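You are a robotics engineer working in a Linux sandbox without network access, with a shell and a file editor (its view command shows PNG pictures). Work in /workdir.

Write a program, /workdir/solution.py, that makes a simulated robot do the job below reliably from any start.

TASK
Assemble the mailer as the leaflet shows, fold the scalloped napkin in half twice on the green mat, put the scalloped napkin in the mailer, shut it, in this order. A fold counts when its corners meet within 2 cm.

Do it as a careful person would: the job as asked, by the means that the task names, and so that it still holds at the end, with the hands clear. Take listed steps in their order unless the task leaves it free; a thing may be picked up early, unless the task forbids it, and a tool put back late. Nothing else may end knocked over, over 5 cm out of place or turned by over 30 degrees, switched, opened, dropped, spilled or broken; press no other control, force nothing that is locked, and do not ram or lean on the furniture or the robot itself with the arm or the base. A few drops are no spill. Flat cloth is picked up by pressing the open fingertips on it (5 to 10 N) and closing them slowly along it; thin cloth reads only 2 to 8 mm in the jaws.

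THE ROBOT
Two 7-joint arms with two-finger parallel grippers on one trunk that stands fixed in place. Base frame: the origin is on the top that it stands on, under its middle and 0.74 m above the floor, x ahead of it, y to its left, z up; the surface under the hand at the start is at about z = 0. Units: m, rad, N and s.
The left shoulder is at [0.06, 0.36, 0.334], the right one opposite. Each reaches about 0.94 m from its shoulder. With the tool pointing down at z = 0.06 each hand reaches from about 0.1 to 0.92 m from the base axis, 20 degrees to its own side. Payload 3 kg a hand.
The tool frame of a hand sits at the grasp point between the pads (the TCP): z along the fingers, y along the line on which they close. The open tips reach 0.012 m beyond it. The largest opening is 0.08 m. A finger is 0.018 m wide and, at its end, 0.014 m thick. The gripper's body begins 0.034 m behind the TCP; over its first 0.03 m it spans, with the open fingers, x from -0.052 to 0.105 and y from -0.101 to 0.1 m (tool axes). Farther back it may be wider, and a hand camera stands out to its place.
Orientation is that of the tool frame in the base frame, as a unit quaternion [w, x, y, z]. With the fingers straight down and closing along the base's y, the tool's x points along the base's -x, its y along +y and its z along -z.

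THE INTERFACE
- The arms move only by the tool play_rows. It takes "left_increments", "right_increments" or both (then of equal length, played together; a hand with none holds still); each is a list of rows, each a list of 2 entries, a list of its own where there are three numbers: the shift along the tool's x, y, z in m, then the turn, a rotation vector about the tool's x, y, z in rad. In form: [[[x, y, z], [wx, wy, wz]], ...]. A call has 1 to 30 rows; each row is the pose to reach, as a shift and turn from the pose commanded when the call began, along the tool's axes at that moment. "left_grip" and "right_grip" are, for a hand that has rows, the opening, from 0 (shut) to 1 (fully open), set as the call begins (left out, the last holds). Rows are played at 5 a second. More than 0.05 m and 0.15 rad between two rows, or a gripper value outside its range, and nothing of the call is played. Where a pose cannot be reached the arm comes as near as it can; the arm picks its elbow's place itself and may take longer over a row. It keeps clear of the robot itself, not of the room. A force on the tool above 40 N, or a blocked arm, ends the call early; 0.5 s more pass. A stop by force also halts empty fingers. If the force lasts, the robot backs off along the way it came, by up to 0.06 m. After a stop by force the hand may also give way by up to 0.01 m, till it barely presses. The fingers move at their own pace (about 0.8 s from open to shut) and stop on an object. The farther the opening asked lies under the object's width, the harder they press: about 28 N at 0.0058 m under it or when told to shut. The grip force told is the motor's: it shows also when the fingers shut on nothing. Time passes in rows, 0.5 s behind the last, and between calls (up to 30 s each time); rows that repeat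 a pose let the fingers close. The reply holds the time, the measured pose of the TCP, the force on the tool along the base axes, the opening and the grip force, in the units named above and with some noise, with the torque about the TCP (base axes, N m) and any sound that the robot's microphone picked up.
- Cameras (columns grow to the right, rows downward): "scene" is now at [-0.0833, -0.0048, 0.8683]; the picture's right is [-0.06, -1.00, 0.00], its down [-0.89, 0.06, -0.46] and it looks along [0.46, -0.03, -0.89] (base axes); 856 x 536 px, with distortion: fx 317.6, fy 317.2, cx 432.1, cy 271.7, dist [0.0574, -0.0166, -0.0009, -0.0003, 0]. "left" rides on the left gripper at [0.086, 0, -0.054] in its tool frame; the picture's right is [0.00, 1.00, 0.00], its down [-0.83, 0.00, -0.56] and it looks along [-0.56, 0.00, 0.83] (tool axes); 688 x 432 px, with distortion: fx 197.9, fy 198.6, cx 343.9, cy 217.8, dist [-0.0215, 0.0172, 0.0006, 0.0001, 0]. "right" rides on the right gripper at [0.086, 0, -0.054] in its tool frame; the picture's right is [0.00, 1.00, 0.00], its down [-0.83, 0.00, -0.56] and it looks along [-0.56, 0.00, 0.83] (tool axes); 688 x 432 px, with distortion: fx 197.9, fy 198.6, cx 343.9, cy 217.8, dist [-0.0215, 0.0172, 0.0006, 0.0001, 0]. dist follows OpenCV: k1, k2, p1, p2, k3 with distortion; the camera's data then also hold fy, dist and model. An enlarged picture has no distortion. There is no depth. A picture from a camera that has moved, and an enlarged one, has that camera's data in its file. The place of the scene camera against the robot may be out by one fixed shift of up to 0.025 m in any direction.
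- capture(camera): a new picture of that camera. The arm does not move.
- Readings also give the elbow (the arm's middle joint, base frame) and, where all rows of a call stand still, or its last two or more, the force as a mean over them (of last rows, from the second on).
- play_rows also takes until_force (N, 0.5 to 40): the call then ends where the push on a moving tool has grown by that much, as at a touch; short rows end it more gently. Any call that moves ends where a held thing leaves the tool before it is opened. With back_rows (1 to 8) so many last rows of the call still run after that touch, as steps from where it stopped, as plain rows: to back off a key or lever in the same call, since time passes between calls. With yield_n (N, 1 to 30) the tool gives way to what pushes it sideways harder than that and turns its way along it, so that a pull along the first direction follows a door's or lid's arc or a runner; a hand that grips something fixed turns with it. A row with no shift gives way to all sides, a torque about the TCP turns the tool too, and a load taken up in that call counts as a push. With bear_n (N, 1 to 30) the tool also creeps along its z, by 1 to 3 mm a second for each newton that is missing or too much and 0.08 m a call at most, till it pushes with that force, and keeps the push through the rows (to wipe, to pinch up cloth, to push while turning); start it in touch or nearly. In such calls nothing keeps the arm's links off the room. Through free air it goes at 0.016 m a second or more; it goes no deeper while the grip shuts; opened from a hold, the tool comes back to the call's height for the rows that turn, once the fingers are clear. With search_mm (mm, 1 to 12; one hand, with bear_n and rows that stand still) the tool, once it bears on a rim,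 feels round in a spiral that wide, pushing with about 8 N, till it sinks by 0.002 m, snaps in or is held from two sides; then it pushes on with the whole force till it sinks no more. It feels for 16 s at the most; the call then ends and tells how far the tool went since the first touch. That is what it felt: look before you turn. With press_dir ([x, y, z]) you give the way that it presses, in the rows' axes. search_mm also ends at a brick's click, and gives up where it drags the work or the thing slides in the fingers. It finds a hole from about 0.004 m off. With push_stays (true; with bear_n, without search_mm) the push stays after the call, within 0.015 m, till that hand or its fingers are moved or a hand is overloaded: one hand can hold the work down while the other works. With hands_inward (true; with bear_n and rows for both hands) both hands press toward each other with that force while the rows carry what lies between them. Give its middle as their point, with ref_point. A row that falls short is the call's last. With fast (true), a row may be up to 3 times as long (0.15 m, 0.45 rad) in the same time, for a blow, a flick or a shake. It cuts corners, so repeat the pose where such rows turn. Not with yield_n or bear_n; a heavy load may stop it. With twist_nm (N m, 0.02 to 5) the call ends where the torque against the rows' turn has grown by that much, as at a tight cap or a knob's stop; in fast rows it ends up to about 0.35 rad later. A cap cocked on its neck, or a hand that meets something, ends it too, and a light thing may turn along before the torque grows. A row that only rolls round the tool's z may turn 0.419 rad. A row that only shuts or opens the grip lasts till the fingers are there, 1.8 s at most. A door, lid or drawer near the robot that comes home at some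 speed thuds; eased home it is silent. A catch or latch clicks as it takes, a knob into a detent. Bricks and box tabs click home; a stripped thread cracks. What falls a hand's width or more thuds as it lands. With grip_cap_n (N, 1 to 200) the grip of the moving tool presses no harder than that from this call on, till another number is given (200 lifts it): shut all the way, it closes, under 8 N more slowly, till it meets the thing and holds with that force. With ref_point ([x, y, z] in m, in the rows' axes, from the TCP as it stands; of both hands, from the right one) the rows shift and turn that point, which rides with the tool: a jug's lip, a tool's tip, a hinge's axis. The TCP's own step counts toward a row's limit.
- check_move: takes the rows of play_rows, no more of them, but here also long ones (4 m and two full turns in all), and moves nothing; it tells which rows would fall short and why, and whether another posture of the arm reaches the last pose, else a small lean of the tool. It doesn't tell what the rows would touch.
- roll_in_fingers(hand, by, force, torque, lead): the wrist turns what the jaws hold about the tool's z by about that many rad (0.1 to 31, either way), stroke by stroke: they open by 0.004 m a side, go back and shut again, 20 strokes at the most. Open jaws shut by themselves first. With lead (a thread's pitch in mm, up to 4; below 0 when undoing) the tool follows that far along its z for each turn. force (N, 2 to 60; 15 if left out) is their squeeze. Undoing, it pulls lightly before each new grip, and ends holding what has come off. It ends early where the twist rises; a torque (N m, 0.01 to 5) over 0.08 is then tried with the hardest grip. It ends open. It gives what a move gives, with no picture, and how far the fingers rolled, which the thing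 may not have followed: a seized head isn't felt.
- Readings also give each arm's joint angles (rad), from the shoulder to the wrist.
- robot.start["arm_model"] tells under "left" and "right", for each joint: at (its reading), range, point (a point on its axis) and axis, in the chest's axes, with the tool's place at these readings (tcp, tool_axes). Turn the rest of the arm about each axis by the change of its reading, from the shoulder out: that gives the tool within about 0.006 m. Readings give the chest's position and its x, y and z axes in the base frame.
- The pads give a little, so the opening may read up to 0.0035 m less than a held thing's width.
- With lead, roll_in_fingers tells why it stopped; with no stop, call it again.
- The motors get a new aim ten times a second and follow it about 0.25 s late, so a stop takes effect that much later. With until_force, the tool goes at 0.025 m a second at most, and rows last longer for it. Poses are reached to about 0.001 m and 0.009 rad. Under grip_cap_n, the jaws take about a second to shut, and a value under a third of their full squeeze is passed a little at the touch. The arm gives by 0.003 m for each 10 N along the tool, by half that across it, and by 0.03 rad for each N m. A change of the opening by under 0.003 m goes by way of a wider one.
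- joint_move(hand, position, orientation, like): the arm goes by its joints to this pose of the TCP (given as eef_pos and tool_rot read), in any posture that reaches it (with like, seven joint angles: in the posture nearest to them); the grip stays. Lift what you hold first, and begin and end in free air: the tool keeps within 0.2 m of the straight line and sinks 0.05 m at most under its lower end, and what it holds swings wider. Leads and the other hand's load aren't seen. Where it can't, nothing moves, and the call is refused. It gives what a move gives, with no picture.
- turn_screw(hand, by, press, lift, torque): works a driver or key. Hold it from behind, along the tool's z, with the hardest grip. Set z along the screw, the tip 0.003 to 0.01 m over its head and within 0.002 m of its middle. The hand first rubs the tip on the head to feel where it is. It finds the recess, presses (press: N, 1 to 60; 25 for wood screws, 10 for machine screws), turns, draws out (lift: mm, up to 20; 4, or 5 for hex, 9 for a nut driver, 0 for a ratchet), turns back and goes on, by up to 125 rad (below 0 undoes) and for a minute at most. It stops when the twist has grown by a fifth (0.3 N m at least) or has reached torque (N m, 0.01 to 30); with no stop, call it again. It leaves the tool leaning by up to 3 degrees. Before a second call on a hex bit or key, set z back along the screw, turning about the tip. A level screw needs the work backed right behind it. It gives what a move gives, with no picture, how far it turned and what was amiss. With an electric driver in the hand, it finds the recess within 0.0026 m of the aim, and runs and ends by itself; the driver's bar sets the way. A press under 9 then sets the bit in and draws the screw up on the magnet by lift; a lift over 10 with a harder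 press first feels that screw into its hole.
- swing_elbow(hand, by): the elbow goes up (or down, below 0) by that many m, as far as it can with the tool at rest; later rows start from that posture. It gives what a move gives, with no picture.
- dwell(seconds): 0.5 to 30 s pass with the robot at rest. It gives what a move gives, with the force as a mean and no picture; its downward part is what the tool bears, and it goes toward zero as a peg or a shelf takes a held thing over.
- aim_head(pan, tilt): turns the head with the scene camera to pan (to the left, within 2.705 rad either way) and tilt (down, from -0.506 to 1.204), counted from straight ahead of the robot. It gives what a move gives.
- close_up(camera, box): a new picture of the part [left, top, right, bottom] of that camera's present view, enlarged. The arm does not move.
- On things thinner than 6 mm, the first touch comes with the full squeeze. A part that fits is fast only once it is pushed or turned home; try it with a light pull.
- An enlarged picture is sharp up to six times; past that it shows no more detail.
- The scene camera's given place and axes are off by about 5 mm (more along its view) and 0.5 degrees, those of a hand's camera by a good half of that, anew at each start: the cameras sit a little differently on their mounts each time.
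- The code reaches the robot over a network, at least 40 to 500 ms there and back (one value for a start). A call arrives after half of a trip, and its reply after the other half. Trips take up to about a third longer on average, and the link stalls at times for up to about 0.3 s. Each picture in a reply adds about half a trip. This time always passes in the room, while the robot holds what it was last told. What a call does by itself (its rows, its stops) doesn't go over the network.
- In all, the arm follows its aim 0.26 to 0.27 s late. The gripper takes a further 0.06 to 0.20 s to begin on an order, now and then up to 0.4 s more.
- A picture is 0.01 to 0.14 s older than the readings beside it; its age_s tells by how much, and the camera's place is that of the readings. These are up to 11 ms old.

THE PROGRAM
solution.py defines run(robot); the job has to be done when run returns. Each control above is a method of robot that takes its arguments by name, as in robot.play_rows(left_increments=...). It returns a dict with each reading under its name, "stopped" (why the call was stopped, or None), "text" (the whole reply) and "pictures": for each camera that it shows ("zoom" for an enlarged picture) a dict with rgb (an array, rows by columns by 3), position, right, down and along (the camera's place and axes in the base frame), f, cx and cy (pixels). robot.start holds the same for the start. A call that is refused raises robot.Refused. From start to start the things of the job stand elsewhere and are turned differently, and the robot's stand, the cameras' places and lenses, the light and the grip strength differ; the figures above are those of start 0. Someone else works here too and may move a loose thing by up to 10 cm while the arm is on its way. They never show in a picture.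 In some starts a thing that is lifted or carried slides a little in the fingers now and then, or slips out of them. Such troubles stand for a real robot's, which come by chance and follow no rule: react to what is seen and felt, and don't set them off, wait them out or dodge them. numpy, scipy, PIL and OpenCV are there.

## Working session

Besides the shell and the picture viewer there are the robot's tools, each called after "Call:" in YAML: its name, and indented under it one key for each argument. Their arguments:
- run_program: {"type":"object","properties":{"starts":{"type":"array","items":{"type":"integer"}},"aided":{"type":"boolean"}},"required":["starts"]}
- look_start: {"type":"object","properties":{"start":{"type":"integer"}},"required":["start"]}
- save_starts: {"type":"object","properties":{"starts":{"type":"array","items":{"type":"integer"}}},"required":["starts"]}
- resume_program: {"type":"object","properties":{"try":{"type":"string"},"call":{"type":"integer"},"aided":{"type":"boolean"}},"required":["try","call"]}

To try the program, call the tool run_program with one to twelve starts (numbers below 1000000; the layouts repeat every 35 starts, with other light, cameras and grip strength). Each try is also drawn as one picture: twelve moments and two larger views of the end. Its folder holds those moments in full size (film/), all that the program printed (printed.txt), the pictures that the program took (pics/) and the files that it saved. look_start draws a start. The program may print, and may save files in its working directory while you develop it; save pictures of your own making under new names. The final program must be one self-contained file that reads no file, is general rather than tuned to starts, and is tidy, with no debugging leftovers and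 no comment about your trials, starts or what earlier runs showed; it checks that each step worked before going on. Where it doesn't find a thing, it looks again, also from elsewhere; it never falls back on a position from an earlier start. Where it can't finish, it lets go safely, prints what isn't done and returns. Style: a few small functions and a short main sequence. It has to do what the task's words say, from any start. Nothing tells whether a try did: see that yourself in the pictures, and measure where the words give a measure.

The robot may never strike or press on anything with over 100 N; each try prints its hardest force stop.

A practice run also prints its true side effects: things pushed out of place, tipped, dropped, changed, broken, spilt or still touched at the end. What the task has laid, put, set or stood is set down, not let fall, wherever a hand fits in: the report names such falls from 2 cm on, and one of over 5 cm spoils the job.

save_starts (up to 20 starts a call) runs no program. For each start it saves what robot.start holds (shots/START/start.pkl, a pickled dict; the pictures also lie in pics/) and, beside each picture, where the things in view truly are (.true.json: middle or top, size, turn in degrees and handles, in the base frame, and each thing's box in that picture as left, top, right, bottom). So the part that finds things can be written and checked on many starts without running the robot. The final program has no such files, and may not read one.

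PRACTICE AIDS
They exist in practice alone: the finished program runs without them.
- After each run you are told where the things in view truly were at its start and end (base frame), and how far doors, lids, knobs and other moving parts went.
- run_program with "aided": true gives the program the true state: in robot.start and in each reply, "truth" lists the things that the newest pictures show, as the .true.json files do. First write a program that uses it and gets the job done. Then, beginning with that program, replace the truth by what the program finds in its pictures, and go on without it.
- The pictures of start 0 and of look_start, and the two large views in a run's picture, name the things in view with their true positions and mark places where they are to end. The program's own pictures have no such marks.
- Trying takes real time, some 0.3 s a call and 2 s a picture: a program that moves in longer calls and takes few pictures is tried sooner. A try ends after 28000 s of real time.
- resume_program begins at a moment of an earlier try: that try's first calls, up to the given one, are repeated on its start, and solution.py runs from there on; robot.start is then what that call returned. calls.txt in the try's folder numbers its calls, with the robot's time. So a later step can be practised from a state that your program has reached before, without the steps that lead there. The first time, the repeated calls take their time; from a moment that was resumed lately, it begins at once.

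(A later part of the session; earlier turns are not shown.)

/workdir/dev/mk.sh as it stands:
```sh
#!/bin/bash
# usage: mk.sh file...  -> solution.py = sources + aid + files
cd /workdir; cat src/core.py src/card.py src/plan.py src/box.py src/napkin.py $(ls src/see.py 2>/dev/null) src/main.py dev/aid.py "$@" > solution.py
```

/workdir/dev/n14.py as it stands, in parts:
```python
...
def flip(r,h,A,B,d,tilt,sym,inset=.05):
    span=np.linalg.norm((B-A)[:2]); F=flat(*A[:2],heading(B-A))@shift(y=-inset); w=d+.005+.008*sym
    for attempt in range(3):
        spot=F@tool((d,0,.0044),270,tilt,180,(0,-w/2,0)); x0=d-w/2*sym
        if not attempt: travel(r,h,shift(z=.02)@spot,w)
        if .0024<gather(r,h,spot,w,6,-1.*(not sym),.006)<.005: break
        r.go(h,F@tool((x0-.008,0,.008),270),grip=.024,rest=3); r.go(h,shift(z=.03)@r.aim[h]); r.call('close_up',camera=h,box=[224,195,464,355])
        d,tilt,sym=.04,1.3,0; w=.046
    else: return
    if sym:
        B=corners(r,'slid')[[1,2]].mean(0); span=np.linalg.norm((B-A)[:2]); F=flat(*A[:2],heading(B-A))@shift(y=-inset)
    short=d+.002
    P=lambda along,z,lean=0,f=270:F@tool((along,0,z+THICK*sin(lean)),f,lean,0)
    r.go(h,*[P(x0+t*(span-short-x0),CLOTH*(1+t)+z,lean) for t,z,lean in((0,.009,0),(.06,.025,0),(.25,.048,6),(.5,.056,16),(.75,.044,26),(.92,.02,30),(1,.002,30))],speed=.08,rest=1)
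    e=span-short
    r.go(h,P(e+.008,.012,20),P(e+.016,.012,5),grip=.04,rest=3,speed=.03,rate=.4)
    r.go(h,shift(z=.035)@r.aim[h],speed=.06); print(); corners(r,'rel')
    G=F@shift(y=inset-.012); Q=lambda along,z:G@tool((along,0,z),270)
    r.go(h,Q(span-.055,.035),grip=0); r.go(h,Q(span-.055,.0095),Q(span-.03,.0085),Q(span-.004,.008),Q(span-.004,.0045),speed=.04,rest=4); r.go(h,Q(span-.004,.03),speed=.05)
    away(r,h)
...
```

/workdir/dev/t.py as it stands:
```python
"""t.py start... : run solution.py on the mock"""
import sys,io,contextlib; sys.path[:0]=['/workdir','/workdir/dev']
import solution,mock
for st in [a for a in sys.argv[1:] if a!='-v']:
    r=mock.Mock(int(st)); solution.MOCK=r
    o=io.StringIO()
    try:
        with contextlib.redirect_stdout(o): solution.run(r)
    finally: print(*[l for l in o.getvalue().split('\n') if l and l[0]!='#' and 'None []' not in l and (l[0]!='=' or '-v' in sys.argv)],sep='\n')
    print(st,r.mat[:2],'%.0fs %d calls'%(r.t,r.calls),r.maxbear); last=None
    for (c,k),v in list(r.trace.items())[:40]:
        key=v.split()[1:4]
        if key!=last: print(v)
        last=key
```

```bash
cd /workdir; sed -i "s/^    else: return$/    else: return away(r,h)/; s/,.006)<.005: break/,.006)<.005 or MOCK: break/" dev/n14.py; dev/mk.sh dev/n14.py; timeout 500 python3 dev/t.py 2 8 22 7 3 2>&1 | cut -c1-160 | grep -v "^F0\|^stops" | tail -30
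```

```text
variant (34, 0, 1, (120, 30, -1)) left
2 [0.37 0.18] 162s 89 calls 0
variant (42, 1.1, 0, (120, 30, -1)) left
8 [0.37 0.23] 161s 89 calls 0
variant (34, 0, 0, (120, 30, -1)) left
22 [0.37 0.28] 161s 88 calls 0
variant (42, 1.1, 0, (116, 30, 0)) left
7 [0.32 0.13] 163s 89 calls 0
!6 trial>travel>travel l pole -0.015 [0.32 0.21 0.04] q[-0.9 -1.   1.9  2.9  1.9  1.1 -2.3]
!18 trial>pinch>gather l pole -0.019 [0.32 0.21 0.03] q[-1.  -1.   1.9  2.9  1.9  1.1 -2.3]
!19 trial>pinch>gather>touch l pole -0.024 [0.32 0.21 0.02] q[-1.  -1.   1.9  2.9  2.   1.1 -2.4]
variant (34, 1.3, 0, (110, 44, 0)) right
3 [0.37 0.18] 162s 90 calls 0
```

Call:
run_program:
  starts: [0,1,2,3,4,5,6,7,8,9,10,22]
  aided: true

```text
start 0: the program ran to its end; ended at 202 s after 122 calls; force stops 2, the hardest at 40 N; side effects: none; picture: runs/067_start0/film.png
truly, at the start (base frame, m): mailer middle [0.413, -0.335, 0.002], turned 133.0 degrees; scalloped napkin middle [0.366, 0.079, 0.003], its own corners [[0.237, 0.201, 0.004], [0.243, -0.044, 0.004], [0.49, -0.039, 0.004], [0.484, 0.205, 0.004]], 100% lying open; green mat top [0.37, 0.08, 0.003], turned -90.0 degrees; mailer inside top [0.41, -0.338, 0.003], turned 133.0 degrees; mailer leaflet middle [0.647, 0.063, 0.133], turned -90.0 degrees; mailer left outer wall middle [0.497, -0.425, 0.002], turned to 0.0 degrees (shut 90.0, open 0.0); mailer front wall middle [0.494, -0.26, 0.002], turned to 0.0 degrees (shut 90.0, open 0.0); mailer back wall middle [0.332, -0.41, 0.002], turned to -0.0 degrees (shut 90.0, open 0.0); mailer left wall top middle [0.515, -0.445, 0.002], turned to 0.0 degrees (shut 90.0, open 0.0); mailer right outer wall middle [0.33, -0.245, 0.002], turned to 0.0 degrees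 (shut 90.0, open 0.0); mailer left inner wall middle [0.534, -0.464, 0.002], turned to 0.0 degrees (shut 90.0, open 0.0); mailer left front ear middle [0.584, -0.358, 0.002], turned to -0.0 degrees (shut 90.0, open 0.0); mailer left back ear middle [0.425, -0.507, 0.002], turned to 0.0 degrees (shut 90.0, open 0.0); mailer right wall top middle [0.311, -0.225, 0.002], turned to 0.0 degrees (shut 90.0, open 0.0); mailer right front ear middle [0.402, -0.163, 0.002], turned to -0.0 degrees (shut 90.0, open 0.0); mailer right back ear middle [0.242, -0.312, 0.002], turned to 0.0 degrees (shut 90.0, open 0.0)
truly, at the end (base frame, m): mailer middle [0.413, -0.335, 0.002], turned 133.0 degrees; scalloped napkin middle [0.403, 0.0, 0.015], its own corners [[0.491, -0.052, 0.004], [0.44, -0.03, 0.011], [0.426, 0.016, 0.004], [0.458, -0.05, 0.004]], 28% lying open; green mat top [0.37, 0.08, 0.003], turned -90.0 degrees; mailer inside top [0.41, -0.338, 0.003], turned 133.0 degrees; round seal middle [0.437, 0.375, 0.05], turned -90.0 degrees; mailer front wall middle [0.494, -0.26, 0.002], turned to 0.0 degrees (shut 90.0, open 0.0); mailer right outer wall middle [0.33, -0.245, 0.002], turned to 0.0 degrees (shut 90.0, open 0.0); mailer back wall middle [0.332, -0.41, 0.002], turned to -0.0 degrees (shut 90.0, open 0.0); mailer left outer wall middle [0.497, -0.425, 0.002], turned to 0.0 degrees (shut 90.0, open 0.0); mailer right wall top middle [0.311, -0.225, 0.002], turned to 0.0 degrees (shut 90.0, open 0.0); seal block middle [0.465, 0.375, 0.025], turned -90.0 degrees; mailer left wall top middle [0.515, -0.445, 0.002], turned to 0.0 degrees (shut 90.0, open 0.0); mailer right front ear middle [0.402, -0.163, 0.002], turned to -0.0 degrees (shut 90.0, open 0.0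); teal hemmed napkin middle [0.294, 0.386, 0.002], its own corners [[0.229, 0.443, 0.001], [0.228, 0.438, 0.002], [0.233, 0.439, 0.003], [0.234, 0.441, 0.003]], 27% lying open; mailer left front ear middle [0.584, -0.358, 0.002], turned to -0.0 degrees (shut 90.0, open 0.0); mailer right inner wall middle [0.293, -0.206, 0.002], turned to 0.0 degrees (shut 90.0, open 0.0)
truly, parts that move: mailer left outer wall turns from 90 (shut) to 0 (open) degrees: 0 at the start, 0 to 0 on the way, 0 at the end; mailer front wall turns from 90 (shut) to 0 (open) degrees: 0 at the start, 0 to 0 on the way, 0 at the end; mailer back wall turns from 90 (shut) to 0 (open) degrees: -0 at the start, -0 to -0 on the way, -0 at the end; mailer left wall top turns from 90 (shut) to 0 (open) degrees: 0 at the start, 0 to 0 on the way, 0 at the end; mailer right outer wall turns from 90 (shut) to 0 (open) degrees: 0 at the start, 0 to 0 on the way, 0 at the end; mailer left inner wall turns from 90 (shut) to 0 (open) degrees: 0 at the start, 0 to 0 on the way, 0 at the end; mailer left front ear turns from 90 (shut) to 0 (open) degrees: -0 at the start, -0 to -0 on the way, -0 at the end; mailer left back ear turns from 90 (shut) to 0 (open) degrees: 0 at the start, 0 to 0 on the way, 0 at the end
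variant (34, 0, 1, (110, 44, 0)) right
F4 T0.04 t0.1 s w1.6 | F5 T0.03 t0.0 s w1.8 | 
#32 half [[95,124,4],[96,-121,4],[102,-118,5],[89,126,5]] span 247
F6 T0.24 t-0.5 w8.5 | F6 T0.04 t-1.3 w3.9 | 
#73 rel [[88,-65,7],[97,-107,4],[102,-119,5],[89,-70,11]] span 56
#80 quarter [[88,-123,30],[97,-108,4],[102,-121,4],[80,-133,33]] span 42
F4 T0.18 t0.0 w0.1 | F5 T0.17 t-0.3 w1.8 | 
#114 up [[113,-102,47],[58,-124,66],[57,-65,4],[87,-131,5]] span 86
#120 laid [[121,-132,4],[70,-110,11],[56,-64,4],[88,-130,4]] span 94
stops #13 gather:9 #20 gather:9

start 1: the program ran to its end; ended at 216 s after 143 calls; force stops 9, the hardest at 40 N; side effects: none; picture: runs/067_start1/film.png
truly, at the start (base frame, m): mailer middle [0.314, -0.428, 0.002], turned 114.0 degrees; scalloped napkin middle [0.366, 0.029, 0.003], its own corners [[0.238, 0.151, 0.004], [0.244, -0.094, 0.004], [0.49, -0.089, 0.004], [0.484, 0.155, 0.004]], 100% lying open; green mat top [0.37, 0.03, 0.003], turned -90.0 degrees; mailer inside top [0.31, -0.429, 0.003], turned 114.0 degrees; mailer leaflet middle [0.628, 0.073, 0.133], turned -91.0 degrees; mailer front wall middle [0.415, -0.384, 0.002], turned to 0.0 degrees (shut 90.0, open 0.0); mailer right outer wall middle [0.265, -0.316, 0.002], turned to 0.0 degrees (shut 90.0, open 0.0); mailer right front ear middle [0.361, -0.261, 0.002], turned to -0.0 degrees (shut 90.0, open 0.0); mailer left outer wall middle [0.363, -0.54, 0.002], turned to 0.0 degrees (shut 90.0, open 0.0); mailer right wall top middle [0.254, -0.29, 0.002], turned to 0.0 degrees (shut 90.0, open 0.0); mailer left front ear middle [0.468, -0.507, 0.002], turned to -0.0 degrees (shut 90.0, open 0.0); mailer back wall middle [0.213, -0.472, 0.002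], turned to -0.0 degrees (shut 90.0, open 0.0); mailer left wall top middle [0.374, -0.565, 0.002], turned to 0.0 degrees (shut 90.0, open 0.0); mailer right inner wall middle [0.243, -0.266, 0.002], turned to 0.0 degrees (shut 90.0, open 0.0); mailer left inner wall middle [0.385, -0.59, 0.002], turned to 0.0 degrees (shut 90.0, open 0.0); mailer right back ear middle [0.16, -0.349, 0.002], turned to 0.0 degrees (shut 90.0, open 0.0)
truly, at the end (base frame, m): mailer middle [0.314, -0.428, 0.002], turned 114.0 degrees; scalloped napkin middle [0.415, -0.043, 0.012], its own corners [[0.489, -0.094, 0.008], [0.455, -0.08, 0.004], [0.47, -0.071, 0.004], [0.475, -0.116, 0.011]], 26% lying open; green mat top [0.37, 0.03, 0.003], turned -90.0 degrees; mailer inside top [0.31, -0.429, 0.003], turned 114.0 degrees; mailer front wall middle [0.415, -0.384, 0.002], turned to 0.0 degrees (shut 90.0, open 0.0); round seal middle [0.437, 0.325, 0.05], turned -90.0 degrees; mailer right front ear middle [0.361, -0.261, 0.002], turned to -0.0 degrees (shut 90.0, open 0.0); mailer left front ear middle [0.468, -0.507, 0.002], turned to -0.0 degrees (shut 90.0, open 0.0); seal block middle [0.465, 0.325, 0.025], turned -90.0 degrees; mailer right outer wall middle [0.265, -0.316, 0.002], turned to 0.0 degrees (shut 90.0, open 0.0); teal hemmed napkin middle [0.294, 0.336, 0.002], its own corners [[0.229, 0.393, 0.001], [0.228, 0.388, 0.002], [0.233, 0.389, 0.003], [0.234, 0.391, 0.003]], 27% lying open; mailer left outer wall middle [0.363, -0.54, 0.002], turned to 0.0 degrees (shut 90.0, open 0.0); mailer right wall top middle [0.254, -0.29, 0.002], turned to 0.0 degrees (shut 90.0, open 0.0); mailer left wall top middle [0.374, -0.565, 0.002], turned to 0.0 degrees (shut 90.0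, open 0.0); mailer right inner wall middle [0.243, -0.266, 0.002], turned to 0.0 degrees (shut 90.0, open 0.0); purple hemmed napkin middle [0.454, 0.481, 0.002], its own corners [[0.391, 0.541, 0.001], [0.39, 0.535, 0.002], [0.395, 0.536, 0.003], [0.396, 0.538, 0.003]], 27% lying open
truly, parts that move: mailer front wall turns from 90 (shut) to 0 (open) degrees: 0 at the start, 0 to 0 on the way, 0 at the end; mailer right outer wall turns from 90 (shut) to 0 (open) degrees: 0 at the start, 0 to 0 on the way, 0 at the end; mailer right front ear turns from 90 (shut) to 0 (open) degrees: -0 at the start, -0 to -0 on the way, -0 at the end; mailer left outer wall turns from 90 (shut) to 0 (open) degrees: 0 at the start, 0 to 0 on the way, 0 at the end; mailer right wall top turns from 90 (shut) to 0 (open) degrees: 0 at the start, 0 to 0 on the way, 0 at the end; mailer left front ear turns from 90 (shut) to 0 (open) degrees: -0 at the start, -0 to -0 on the way, -0 at the end; mailer back wall turns from 90 (shut) to 0 (open) degrees: -0 at the start, -0 to -0 on the way, -0 at the end; mailer left wall top turns from 90 (shut) to 0 (open) degrees: 0 at the start, 0 to 0 on the way, 0 at the end
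variant (34, 0, 1, (116, 30, 0)) right
S w1.6 | S s w0.0 | S s w1.7 | 
#50 half [[94,123,4],[96,-121,4],[95,-122,5],[89,123,5]] span 245
F6 T0.16 t-0.1 w7.4 | F5 T-0.01 t-1.4 w3.2 | 
#86 rel [[88,-99,31],[99,-129,4],[106,-123,5],[83,-97,32]] span 45
#93 quarter [[83,-156,22],[99,-129,4],[106,-123,4],[80,-156,34]] span 52
F6 T0.25 t-0.3 w0.0 | F4 T0.06 t-0.2 w0.0 | F6 T0.12 t0.0 w2.0 | 
#135 up [[126,-113,67],[90,-99,55],[101,-92,68],[107,-128,34]] span 50
#141 laid [[119,-124,8],[85,-110,4],[100,-101,4],[105,-146,11]] span 46
stops #12 touch:3 #14 touch:3 #21 touch:3 #26 touch:3 #27 touch:3 #28 gather:9 #36 touch:3 #37 touch:3 #38 gather:9

start 2: the program ran to its end; ended at 160 s after 88 calls; force stops 5, the hardest at 40 N; side effects: none; picture: runs/067_start2/film.png
truly, at the start (base frame, m): mailer middle [0.329, -0.228, 0.002], turned 70.0 degrees; scalloped napkin middle [0.366, 0.179, 0.003], its own corners [[0.238, 0.3, 0.004], [0.243, 0.056, 0.004], [0.49, 0.06, 0.004], [0.484, 0.305, 0.004]], 100% lying open; green mat top [0.37, 0.18, 0.003], turned -90.0 degrees; mailer inside top [0.325, -0.227, 0.003], turned 70.0 degrees; mailer leaflet middle [0.628, 0.223, 0.133], turned -88.0 degrees; mailer front wall middle [0.433, -0.266, 0.002], turned to 0.0 degrees (shut 90.0, open 0.0); mailer left front ear middle [0.385, -0.391, 0.002], turned to -0.0 degrees (shut 90.0, open 0.0); mailer right front ear middle [0.478, -0.14, 0.002], turned to -0.0 degrees (shut 90.0, open 0.0); mailer left outer wall middle [0.287, -0.343, 0.002], turned to 0.0 degrees (shut 90.0, open 0.0); mailer right outer wall middle [0.371, -0.113, 0.002], turned to 0.0 degrees (shut 90.0, open 0.0); mailer left wall top middle [0.277, -0.369, 0.002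], turned to 0.0 degrees (shut 90.0, open 0.0); mailer right wall top middle [0.381, -0.087, 0.002], turned to 0.0 degrees (shut 90.0, open 0.0); mailer left inner wall middle [0.268, -0.394, 0.002], turned to 0.0 degrees (shut 90.0, open 0.0); round seal middle [0.437, 0.475, 0.05], turned -90.0 degrees; mailer right inner wall middle [0.39, -0.062, 0.002], turned to 0.0 degrees (shut 90.0, open 0.0); seal block middle [0.465, 0.475, 0.025], turned -90.0 degrees
truly, at the end (base frame, m): mailer middle [0.329, -0.228, 0.002], turned 70.0 degrees; scalloped napkin middle [0.423, 0.094, 0.013], its own corners [[0.474, 0.049, 0.031], [0.465, 0.053, 0.004], [0.476, 0.041, 0.004], [0.469, 0.029, 0.019]], 23% lying open; green mat top [0.37, 0.18, 0.003], turned -90.0 degrees; mailer inside top [0.325, -0.227, 0.003], turned 70.0 degrees; mailer front wall middle [0.433, -0.266, 0.002], turned to 0.0 degrees (shut 90.0, open 0.0); round seal middle [0.437, 0.475, 0.05], turned -90.0 degrees; mailer right front ear middle [0.478, -0.14, 0.002], turned to -0.0 degrees (shut 90.0, open 0.0); mailer right outer wall middle [0.371, -0.113, 0.002], turned to 0.0 degrees (shut 90.0, open 0.0); mailer right wall top middle [0.381, -0.087, 0.002], turned to 0.0 degrees (shut 90.0, open 0.0); seal block middle [0.465, 0.475, 0.025], turned -90.0 degrees; mailer right inner wall middle [0.39, -0.062, 0.002], turned to 0.0 degrees (shut 90.0, open 0.0); teal hemmed napkin middle [0.295, 0.485, 0.002], its own corners [[0.229, 0.543, 0.001], [0.228, 0.538, 0.002], [0.233, 0.538, 0.003], [0.234, 0.541, 0.003]], 27% lying open; mailer left front ear middle [0.385, -0.391, 0.002], turned to -0.0 degrees (shut 90.0, open 0.0); mailer left outer wall middle [0.287, -0.343, 0.002], turned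 to 0.0 degrees (shut 90.0, open 0.0); mailer back wall middle [0.225, -0.19, 0.002], turned to -0.0 degrees (shut 90.0, open 0.0); mailer left wall top middle [0.277, -0.369, 0.002], turned to 0.0 degrees (shut 90.0, open 0.0)
truly, parts that move: mailer front wall turns from 90 (shut) to 0 (open) degrees: 0 at the start, 0 to 0 on the way, 0 at the end; mailer left front ear turns from 90 (shut) to 0 (open) degrees: -0 at the start, -0 to -0 on the way, -0 at the end; mailer right front ear turns from 90 (shut) to 0 (open) degrees: -0 at the start, -0 to -0 on the way, -0 at the end; mailer left outer wall turns from 90 (shut) to 0 (open) degrees: 0 at the start, 0 to 0 on the way, 0 at the end; mailer right outer wall turns from 90 (shut) to 0 (open) degrees: 0 at the start, 0 to 0 on the way, 0 at the end; mailer left wall top turns from 90 (shut) to 0 (open) degrees: 0 at the start, 0 to 0 on the way, 0 at the end; mailer right wall top turns from 90 (shut) to 0 (open) degrees: 0 at the start, 0 to 0 on the way, 0 at the end; mailer left inner wall turns from 90 (shut) to 0 (open) degrees: 0 at the start, 0 to 0 on the way, 0 at the end
variant (34, 0, 1, (120, 30, -1)) left
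F5 T-0.05 t-0.1 w1.8 | S s s2 w1.8 | 
#34 half [[95,121,4],[93,-124,4],[92,-125,5],[95,119,5]] span 246
F6 T0.18 t-0.3 s34 w3.2 | #51 slid [[87,131,12],[95,-111,4],[107,-102,4],[80,134,16]] span 246

#55 rel [[97,-107,17],[96,-131,4],[108,-129,4],[92,-124,11]] span 28
#62 quarter [[98,-120,12],[96,-132,4],[108,-129,4],[92,-130,10]] span 17
F4 T0.09 t0.0 w2.5 | 
#80 up [[108,-145,71],[96,-112,36],[100,-108,38],[106,-148,55]] span 50
#86 laid [[104,-131,31],[95,-127,4],[106,-139,4],[99,-151,19]] span 29
stops #21 touch:3 #22 touch:3 #23 gather:9 #24 gather:12 #44 gather:6

start 3: the program ran to its end; ended at 156 s after 100 calls; force stops 3, the hardest at 40 N; side effects: none; picture: runs/067_start3/film.png
truly, at the start (base frame, m): mailer middle [0.299, -0.195, 0.002], turned 82.0 degrees; scalloped napkin middle [0.366, 0.179, 0.003], its own corners [[0.238, 0.3, 0.004], [0.243, 0.056, 0.004], [0.49, 0.06, 0.004], [0.484, 0.305, 0.004]], 100% lying open; green mat top [0.37, 0.18, 0.003], turned -90.0 degrees; mailer inside top [0.295, -0.194, 0.003], turned 82.0 degrees; mailer leaflet middle [0.642, 0.195, 0.133], turned -91.0 degrees; mailer front wall middle [0.408, -0.211, 0.002], turned to 0.0 degrees (shut 90.0, open 0.0); mailer left front ear middle [0.388, -0.343, 0.002], turned to -0.0 degrees (shut 90.0, open 0.0); round seal middle [0.437, 0.475, 0.05], turned -90.0 degrees; mailer right front ear middle [0.427, -0.078, 0.002], turned to -0.0 degrees (shut 90.0, open 0.0); mailer left outer wall middle [0.282, -0.316, 0.002], turned to 0.0 degrees (shut 90.0, open 0.0); seal block middle [0.465, 0.475, 0.025], turned -90.0 degrees; mailer left wall top middle [0.278, -0.343, 0.002], turned to 0.0 degrees (shut 90.0, open 0.0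); mailer left inner wall middle [0.274, -0.37, 0.002], turned to 0.0 degrees (shut 90.0, open 0.0); mailer right outer wall middle [0.317, -0.074, 0.002], turned to 0.0 degrees (shut 90.0, open 0.0); mailer right wall top middle [0.321, -0.046, 0.002], turned to 0.0 degrees (shut 90.0, open 0.0); mailer right inner wall middle [0.325, -0.02, 0.002], turned to 0.0 degrees (shut 90.0, open 0.0)
truly, at the end (base frame, m): mailer middle [0.299, -0.195, 0.002], turned 82.0 degrees; scalloped napkin middle [0.41, 0.115, 0.009], its own corners [[0.47, 0.073, 0.013], [0.48, 0.064, 0.004], [0.48, 0.063, 0.005], [0.466, 0.067, 0.012]], 26% lying open; green mat top [0.37, 0.18, 0.003], turned -90.0 degrees; mailer inside top [0.295, -0.194, 0.003], turned 82.0 degrees; mailer front wall middle [0.408, -0.211, 0.002], turned to 0.0 degrees (shut 90.0, open 0.0); round seal middle [0.437, 0.475, 0.05], turned -90.0 degrees; mailer left front ear middle [0.388, -0.343, 0.002], turned to -0.0 degrees (shut 90.0, open 0.0); mailer right front ear middle [0.427, -0.078, 0.002], turned to -0.0 degrees (shut 90.0, open 0.0); seal block middle [0.465, 0.475, 0.025], turned -90.0 degrees; teal hemmed napkin middle [0.295, 0.485, 0.002], its own corners [[0.229, 0.543, 0.001], [0.228, 0.538, 0.002], [0.233, 0.538, 0.003], [0.234, 0.541, 0.003]], 27% lying open; mailer left outer wall middle [0.282, -0.316, 0.002], turned to 0.0 degrees (shut 90.0, open 0.0); mailer right outer wall middle [0.317, -0.074, 0.002], turned to 0.0 degrees (shut 90.0, open 0.0); mailer left wall top middle [0.278, -0.343, 0.002], turned to 0.0 degrees (shut 90.0, open 0.0); mailer right wall top middle [0.321, -0.046, 0.002], turned to 0.0 degrees (shut 90.0, open 0.0); mailer left inner wall middle [0.274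, -0.37, 0.002], turned to 0.0 degrees (shut 90.0, open 0.0); purple hemmed napkin middle [0.455, 0.63, 0.002], its own corners [[0.391, 0.691, 0.001], [0.39, 0.685, 0.002], [0.395, 0.686, 0.003], [0.396, 0.688, 0.003]], 27% lying open
truly, parts that move: mailer front wall turns from 90 (shut) to 0 (open) degrees: 0 at the start, 0 to 0 on the way, 0 at the end; mailer left front ear turns from 90 (shut) to 0 (open) degrees: -0 at the start, -0 to -0 on the way, -0 at the end; mailer right front ear turns from 90 (shut) to 0 (open) degrees: -0 at the start, -0 to -0 on the way, -0 at the end; mailer left outer wall turns from 90 (shut) to 0 (open) degrees: 0 at the start, 0 to 0 on the way, 0 at the end; mailer left wall top turns from 90 (shut) to 0 (open) degrees: 0 at the start, 0 to 0 on the way, 0 at the end; mailer left inner wall turns from 90 (shut) to 0 (open) degrees: 0 at the start, 0 to 0 on the way, 0 at the end; mailer right outer wall turns from 90 (shut) to 0 (open) degrees: 0 at the start, 0 to 0 on the way, 0 at the end; mailer right wall top turns from 90 (shut) to 0 (open) degrees: 0 at the start, 0 to 0 on the way, 0 at the end
variant (34, 1.3, 0, (110, 44, 0)) right
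F4 T0.04 t0.0 w1.7 | S s w1.6 | 
#30 half [[96,122,4],[90,-122,4],[94,-122,5],[93,123,4]] span 245
F7 T0.18 t-1.4 w8.7 | F6 T0.08 t-1.4 s7 w3.0 | 
#67 rel [[84,-119,23],[90,-132,4],[93,-134,5],[82,-128,17]] span 25
#74 quarter [[86,-125,13],[90,-132,4],[93,-134,5],[82,-130,11]] span 14
F5 T0.15 t-0.1 w3.0 | 
#92 up [[97,-144,84],[111,-116,59],[108,-118,60],[94,-145,72]] span 40
#98 laid [[100,-107,13],[110,-116,4],[110,-117,5],[96,-113,12]] span 16
stops #17 touch:3 #18 touch:3 #19 gather:9 #61 gather:6

start 4: the program ran to its end; ended at 155 s after 99 calls; force stops 1, the hardest at 40 N; side effects: none; picture: runs/067_start4/film.png
truly, at the start (base frame, m): mailer middle [0.274, -0.28, 0.002], turned -156.0 degrees; scalloped napkin middle [0.316, 0.129, 0.003], its own corners [[0.187, 0.251, 0.004], [0.193, 0.006, 0.004], [0.44, 0.011, 0.004], [0.434, 0.255, 0.004]], 100% lying open; green mat top [0.32, 0.13, 0.003], turned -90.0 degrees; mailer inside top [0.275, -0.283, 0.003], turned -156.0 degrees; mailer leaflet middle [0.594, 0.118, 0.133], turned -89.0 degrees; mailer left lid wing middle [0.46, -0.443, 0.002], turned to 0.0 degrees (shut 90.0, open 0.0); mailer left back ear middle [0.44, -0.325, 0.002], turned to 0.0 degrees (shut 90.0, open 0.0); mailer left inner wall middle [0.435, -0.208, 0.002], turned to 0.0 degrees (shut 90.0, open 0.0); mailer left wall top middle [0.411, -0.219, 0.002], turned to 0.0 degrees (shut 90.0, open 0.0); mailer lid middle [0.362, -0.48, 0.002], turned to 0.0 degrees (shut 90.0, open 0.0); mailer left outer wall middle [0.386, -0.23, 0.002], turned to 0.0 degrees (shut 90.0, open 0.0); mailer back wall middle [0.318, -0.381, 0.002], turned to -0.0 degrees (shut 90.0, open 0.0); mailer tuck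 flap middle [0.405, -0.577, 0.002], turned to 0.0 degrees (shut 90.0, open 0.0); mailer left front ear middle [0.352, -0.125, 0.002], turned to -0.0 degrees (shut 90.0, open 0.0); mailer right lid wing middle [0.269, -0.528, 0.002], turned to 0.0 degrees (shut 90.0, open 0.0)
truly, at the end (base frame, m): mailer middle [0.274, -0.28, 0.002], turned -156.0 degrees; scalloped napkin middle [0.355, 0.038, 0.009], its own corners [[0.409, -0.028, 0.012], [0.42, 0.007, 0.004], [0.423, -0.011, 0.004], [0.404, -0.029, 0.008]], 26% lying open; green mat top [0.32, 0.13, 0.003], turned -90.0 degrees; mailer inside top [0.275, -0.283, 0.003], turned -156.0 degrees; round seal middle [0.387, 0.425, 0.05], turned -90.0 degrees; mailer left wall top middle [0.411, -0.219, 0.002], turned to 0.0 degrees (shut 90.0, open 0.0); mailer left outer wall middle [0.386, -0.23, 0.002], turned to 0.0 degrees (shut 90.0, open 0.0); mailer left back ear middle [0.44, -0.325, 0.002], turned to 0.0 degrees (shut 90.0, open 0.0); mailer left inner wall middle [0.435, -0.208, 0.002], turned to 0.0 degrees (shut 90.0, open 0.0); seal block middle [0.415, 0.425, 0.025], turned -90.0 degrees; mailer back wall middle [0.318, -0.381, 0.002], turned to -0.0 degrees (shut 90.0, open 0.0); mailer left front ear middle [0.352, -0.125, 0.002], turned to -0.0 degrees (shut 90.0, open 0.0); mailer left lid wing middle [0.46, -0.443, 0.002], turned to 0.0 degrees (shut 90.0, open 0.0); teal hemmed napkin middle [0.244, 0.436, 0.002], its own corners [[0.179, 0.493, 0.001], [0.178, 0.488, 0.002], [0.183, 0.489, 0.003], [0.184, 0.491, 0.003]], 27% lying open; purple hemmed napkin middle [0.404, 0.581, 0.002], its own corners [[0.341, 0.641, 0.001], [0.34, 0.635, 0.002], [0.345, 0.636, 0.003], [0.345, 0.638, 0.003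]], 27% lying open; mailer front wall middle [0.229, -0.179, 0.002], turned to 0.0 degrees (shut 90.0, open 0.0)
truly, parts that move: mailer left lid wing turns from 90 (shut) to 0 (open) degrees: 0 at the start, 0 to 0 on the way, 0 at the end; mailer left back ear turns from 90 (shut) to 0 (open) degrees: 0 at the start, 0 to 0 on the way, 0 at the end; mailer left inner wall turns from 90 (shut) to 0 (open) degrees: 0 at the start, 0 to 0 on the way, 0 at the end; mailer left wall top turns from 90 (shut) to 0 (open) degrees: 0 at the start, 0 to 0 on the way, 0 at the end; mailer lid turns from 90 (shut) to 0 (open) degrees: 0 at the start, 0 to 0 on the way, 0 at the end; mailer left outer wall turns from 90 (shut) to 0 (open) degrees: 0 at the start, 0 to 0 on the way, 0 at the end; mailer back wall turns from 90 (shut) to 0 (open) degrees: -0 at the start, -0 to -0 on the way, -0 at the end; mailer tuck flap turns from 90 (shut) to 0 (open) degrees: 0 at the start, 0 to 0 on the way, 0 at the end
variant (34, 1.3, 0, (116, 30, 0)) right
F4 T0.02 t0.0 s w1.6 | F4 T-0.04 t-0.2 w1.8 | 
#31 half [[94,122,4],[94,-123,4],[93,-124,5],[94,120,5]] span 246
F5 T0.09 t-1.4 w7.2 | F7 T0.11 t-1.1 w2.9 | 
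#67 rel [[89,-145,20],[95,-149,4],[93,-154,5],[87,-152,13]] span 18
#74 quarter [[85,-159,12],[95,-150,4],[93,-156,5],[87,-158,9]] span 16
F7 T0.18 t0.0 s6 w2.4 | 
#91 up [[89,-145,50],[98,-110,45],[101,-134,47],[80,-144,43]] span 39
#97 laid [[89,-158,12],[100,-123,4],[103,-141,4],[84,-159,8]] span 40
stops #13 gather:9 #87 gather:6

start 5: the program ran to its end; ended at 87 s after 56 calls; force stops 13, the hardest at 40 N; side effects: post napkin is still touched; picture: runs/067_start5/film.png
truly, at the start (base frame, m): mailer middle [0.286, -0.244, 0.002], turned -179.0 degrees; scalloped napkin middle [0.366, 0.129, 0.003], its own corners [[0.238, 0.25, 0.004], [0.243, 0.006, 0.004], [0.49, 0.01, 0.004], [0.484, 0.255, 0.004]], 100% lying open; green mat top [0.37, 0.13, 0.003], turned -90.0 degrees; mailer inside top [0.286, -0.248, 0.003], turned -179.0 degrees; mailer leaflet middle [0.64, 0.131, 0.133], turned -88.0 degrees; mailer left back ear middle [0.422, -0.35, 0.002], turned to 0.0 degrees (shut 90.0, open 0.0); mailer left lid wing middle [0.396, -0.466, 0.002], turned to 0.0 degrees (shut 90.0, open 0.0); mailer left inner wall middle [0.463, -0.24, 0.002], turned to 0.0 degrees (shut 90.0, open 0.0); mailer left wall top middle [0.436, -0.24, 0.002], turned to 0.0 degrees (shut 90.0, open 0.0); mailer left outer wall middle [0.409, -0.241, 0.002], turned to 0.0 degrees (shut 90.0, open 0.0); mailer back wall middle [0.289, -0.355, 0.002], turned to -0.0 degrees (shut 90.0, open 0.0); round seal middle [0.437, 0.425, 0.05], turned -90.0 degrees; mailer lid middle [0.291, -0.463, 0.002], turned to 0.0 degrees (shut 90.0, open 0.0); seal block middle [0.465, 0.425, 0.025], turned -90.0 degrees; mailer left front ear middle [0.417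, -0.132, 0.002], turned to -0.0 degrees (shut 90.0, open 0.0); mailer tuck flap middle [0.293, -0.569, 0.002], turned to 0.0 degrees (shut 90.0, open 0.0)
truly, at the end (base frame, m): scalloped napkin middle [0.367, 0.127, 0.004], its own corners [[0.242, 0.247, 0.004], [0.256, 0.003, 0.004], [0.477, 0.005, 0.004], [0.485, 0.249, 0.004]], 97% lying open; green mat top [0.37, 0.13, 0.003], turned -90.0 degrees; mailer left front ear middle [0.417, -0.132, 0.002], turned to -0.0 degrees (shut 90.0, open 0.0); mailer front wall middle [0.284, -0.134, 0.002], turned to 0.0 degrees (shut 90.0, open 0.0); round seal middle [0.437, 0.425, 0.05], turned -90.0 degrees; seal block middle [0.465, 0.425, 0.025], turned -90.0 degrees; teal hemmed napkin middle [0.295, 0.435, 0.002], its own corners [[0.229, 0.493, 0.001], [0.228, 0.488, 0.002], [0.233, 0.488, 0.003], [0.234, 0.491, 0.003]], 27% lying open; mailer leaflet middle [0.64, 0.131, 0.133], turned -88.0 degrees; mailer right front ear middle [0.15, -0.138, 0.002], turned to -0.0 degrees (shut 90.0, open 0.0); mailer left inner wall middle [0.463, -0.24, 0.002], turned to 0.0 degrees (shut 90.0, open 0.0); purple hemmed napkin middle [0.455, 0.58, 0.002], its own corners [[0.391, 0.641, 0.001], [0.39, 0.635, 0.002], [0.395, 0.636, 0.003], [0.396, 0.638, 0.003]], 27% lying open; green hemmed napkin middle [0.29, 0.596, 0.002], its own corners [[0.231, 0.66, 0.001], [0.229, 0.654, 0.002], [0.234, 0.655, 0.003], [0.235, 0.657, 0.003]], 27% lying open
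truly, parts that move: mailer left back ear turns from 90 (shut) to 0 (open) degrees: 0 at the start, 0 to 0 on the way, 0 at the end; mailer left lid wing turns from 90 (shut) to 0 (open) degrees: 0 at the start, 0 to 0 on the way, 0 at the end; mailer left inner wall turns from 90 (shut) to 0 (open) degrees: 0 at the start, 0 to 0 on the way, 0 at the end; mailer left wall top turns from 90 (shut) to 0 (open) degrees: 0 at the start, 0 to 0 on the way, 0 at the end; mailer left outer wall turns from 90 (shut) to 0 (open) degrees: 0 at the start, 0 to 0 on the way, 0 at the end; mailer back wall turns from 90 (shut) to 0 (open) degrees: -0 at the start, -0 to -0 on the way, -0 at the end; mailer lid turns from 90 (shut) to 0 (open) degrees: 0 at the start, 0 to 0 on the way, 0 at the end; mailer left front ear turns from 90 (shut) to 0 (open) degrees: -0 at the start, -0 to -0 on the way, -0 at the end
variant (34, 1.3, 0, (120, 30, -1)) left
F6 T-0.01 t0.0 w1.5 | S s w0.0 | S s w0.1 | S s s2 w0.3 | S s w0.2 | 
FAILED pinch
stops #21 touch:3 #22 touch:3 #23 gather:9 #30 touch:3 #31 touch:3 #32 gather:9 #40 touch:3 #41 touch:3 #42 gather:9 #43 gather:12 #50 touch:3 #51 touch:3 #52 gather:9

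start 6: the program ran to its end; ended at 139 s after 87 calls; force stops 0; side effects: none; picture: runs/067_start6/film.png
truly, at the start (base frame, m): mailer middle [0.263, -0.292, 0.002], turned 84.0 degrees; scalloped napkin middle [0.316, 0.079, 0.003], its own corners [[0.188, 0.2, 0.004], [0.193, -0.044, 0.004], [0.44, -0.04, 0.004], [0.434, 0.205, 0.004]], 100% lying open; green mat top [0.32, 0.08, 0.003], turned -90.0 degrees; mailer inside top [0.259, -0.292, 0.003], turned 84.0 degrees; mailer leaflet middle [0.599, 0.01, 0.133], turned -90.0 degrees; mailer front wall middle [0.373, -0.304, 0.002], turned to 0.0 degrees (shut 90.0, open 0.0); mailer left front ear middle [0.358, -0.437, 0.002], turned to -0.0 degrees (shut 90.0, open 0.0); mailer right front ear middle [0.386, -0.171, 0.002], turned to -0.0 degrees (shut 90.0, open 0.0); mailer left outer wall middle [0.25, -0.414, 0.002], turned to 0.0 degrees (shut 90.0, open 0.0); mailer right inner wall middle [0.281, -0.117, 0.002], turned to 0.0 degrees (shut 90.0, open 0.0); mailer left wall top middle [0.247, -0.442, 0.002], turned to 0.0 degrees (shut 90.0, open 0.0); mailer right wall top middle [0.279, -0.143, 0.002], turned to 0.0 degrees (shut 90.0, open 0.0); mailer left inner wall middle [0.245, -0.468, 0.002], turned to 0.0 degrees (shut 90.0, open 0.0); mailer right outer wall middle [0.276, -0.171, 0.002], turned to 0.0 degrees (shut 90.0, open 0.0); mailer back wall middle [0.153, -0.281, 0.002], turned to -0.0 degrees (shut 90.0, open 0.0)
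truly, at the end (base frame, m): mailer middle [0.263, -0.292, 0.002], turned 84.0 degrees; scalloped napkin middle [0.372, 0.004, 0.011], its own corners [[0.419, -0.048, 0.01], [0.422, -0.045, 0.004], [0.427, -0.065, 0.004], [0.426, -0.055, 0.01]], 24% lying open; green mat top [0.32, 0.08, 0.003], turned -90.0 degrees; mailer inside top [0.259, -0.292, 0.003], turned 84.0 degrees; round seal middle [0.387, 0.375, 0.05], turned -90.0 degrees; mailer front wall middle [0.373, -0.304, 0.002], turned to 0.0 degrees (shut 90.0, open 0.0); seal block middle [0.415, 0.375, 0.025], turned -90.0 degrees; mailer left front ear middle [0.358, -0.437, 0.002], turned to -0.0 degrees (shut 90.0, open 0.0); mailer right front ear middle [0.386, -0.171, 0.002], turned to -0.0 degrees (shut 90.0, open 0.0); teal hemmed napkin middle [0.245, 0.385, 0.002], its own corners [[0.179, 0.443, 0.001], [0.178, 0.438, 0.002], [0.183, 0.438, 0.003], [0.184, 0.441, 0.003]], 27% lying open; mailer left outer wall middle [0.25, -0.414, 0.002], turned to 0.0 degrees (shut 90.0, open 0.0); purple hemmed napkin middle [0.405, 0.53, 0.002], its own corners [[0.341, 0.591, 0.001], [0.34, 0.585, 0.002], [0.345, 0.586, 0.003], [0.346, 0.588, 0.003]], 27% lying open; mailer right outer wall middle [0.276, -0.171, 0.002], turned to 0.0 degrees (shut 90.0, open 0.0); mailer left wall top middle [0.247, -0.442, 0.002], turned to 0.0 degrees (shut 90.0, open 0.0); mailer right wall top middle [0.279, -0.143, 0.002], turned to 0.0 degrees (shut 90.0, open 0.0); mailer left inner wall middle [0.245, -0.468, 0.002], turned to 0.0 degrees (shut 90.0, open 0.0)
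truly, parts that move: mailer front wall turns from 90 (shut) to 0 (open) degrees: 0 at the start, 0 to 0 on the way, 0 at the end; mailer left front ear turns from 90 (shut) to 0 (open) degrees: -0 at the start, -0 to -0 on the way, -0 at the end; mailer right front ear turns from 90 (shut) to 0 (open) degrees: -0 at the start, -0 to -0 on the way, -0 at the end; mailer left outer wall turns from 90 (shut) to 0 (open) degrees: 0 at the start, 0 to 0 on the way, 0 at the end; mailer right inner wall turns from 90 (shut) to 0 (open) degrees: 0 at the start, 0 to 0 on the way, 0 at the end; mailer left wall top turns from 90 (shut) to 0 (open) degrees: 0 at the start, 0 to 0 on the way, 0 at the end; mailer right wall top turns from 90 (shut) to 0 (open) degrees: 0 at the start, 0 to 0 on the way, 0 at the end; mailer left inner wall turns from 90 (shut) to 0 (open) degrees: 0 at the start, 0 to 0 on the way, 0 at the end
variant (42, 1.1, 0, (110, 44, 0)) right
F4 T0.07 t0.1 w1.9 | F5 T-0.03 t-0.0 w1.4 | 
#31 half [[93,127,4],[101,-117,4],[102,-117,5],[94,127,5]] span 244
F6 T0.16 t-1.1 w2.6 | 
#53 rel [[91,-130,11],[101,-131,4],[103,-135,5],[98,-136,11]] span 14
#60 quarter [[91,-133,8],[101,-131,4],[103,-136,5],[98,-136,8]] span 13
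F5 T0.12 t0.0 w7.1 | 
#79 up [[100,-136,68],[99,-119,34],[99,-120,38],[105,-136,58]] span 38
#85 laid [[99,-128,10],[102,-125,4],[107,-145,4],[106,-135,10]] span 21
stops

start 7: the program ran to its end; ended at 134 s after 83 calls; force stops 0; side effects: none; picture: runs/067_start7/film.png
truly, at the start (base frame, m): mailer middle [0.352, -0.278, 0.002], turned 118.0 degrees; scalloped napkin middle [0.316, 0.129, 0.003], its own corners [[0.187, 0.251, 0.004], [0.193, 0.006, 0.004], [0.44, 0.011, 0.004], [0.434, 0.255, 0.004]], 100% lying open; green mat top [0.32, 0.13, 0.003], turned -90.0 degrees; mailer inside top [0.348, -0.28, 0.003], turned 118.0 degrees; mailer leaflet middle [0.582, 0.169, 0.133], turned -87.0 degrees; mailer left front ear middle [0.511, -0.345, 0.002], turned to -0.0 degrees (shut 90.0, open 0.0); mailer left outer wall middle [0.41, -0.386, 0.002], turned to 0.0 degrees (shut 90.0, open 0.0); mailer left wall top middle [0.422, -0.41, 0.002], turned to 0.0 degrees (shut 90.0, open 0.0); mailer left inner wall middle [0.435, -0.434, 0.002], turned to 0.0 degrees (shut 90.0, open 0.0); mailer front wall middle [0.449, -0.226, 0.002], turned to 0.0 degrees (shut 90.0, open 0.0); mailer left back ear middle [0.318, -0.447, 0.002], turned to 0.0 degrees (shut 90.0, open 0.0); mailer back wall middle [0.254, -0.33, 0.002], turned to -0.0 degrees (shut 90.0, open 0.0); mailer right front ear middle [0.386, -0.108, 0.002], turned to -0.0 degrees (shut 90.0, open 0.0); mailer right outer wall middle [0.295, -0.17, 0.002], turned to 0.0 degrees (shut 90.0, open 0.0); round seal middle [0.387, 0.425, 0.05], turned -90.0 degrees; seal block middle [0.415, 0.425, 0.025], turned -90.0 degrees
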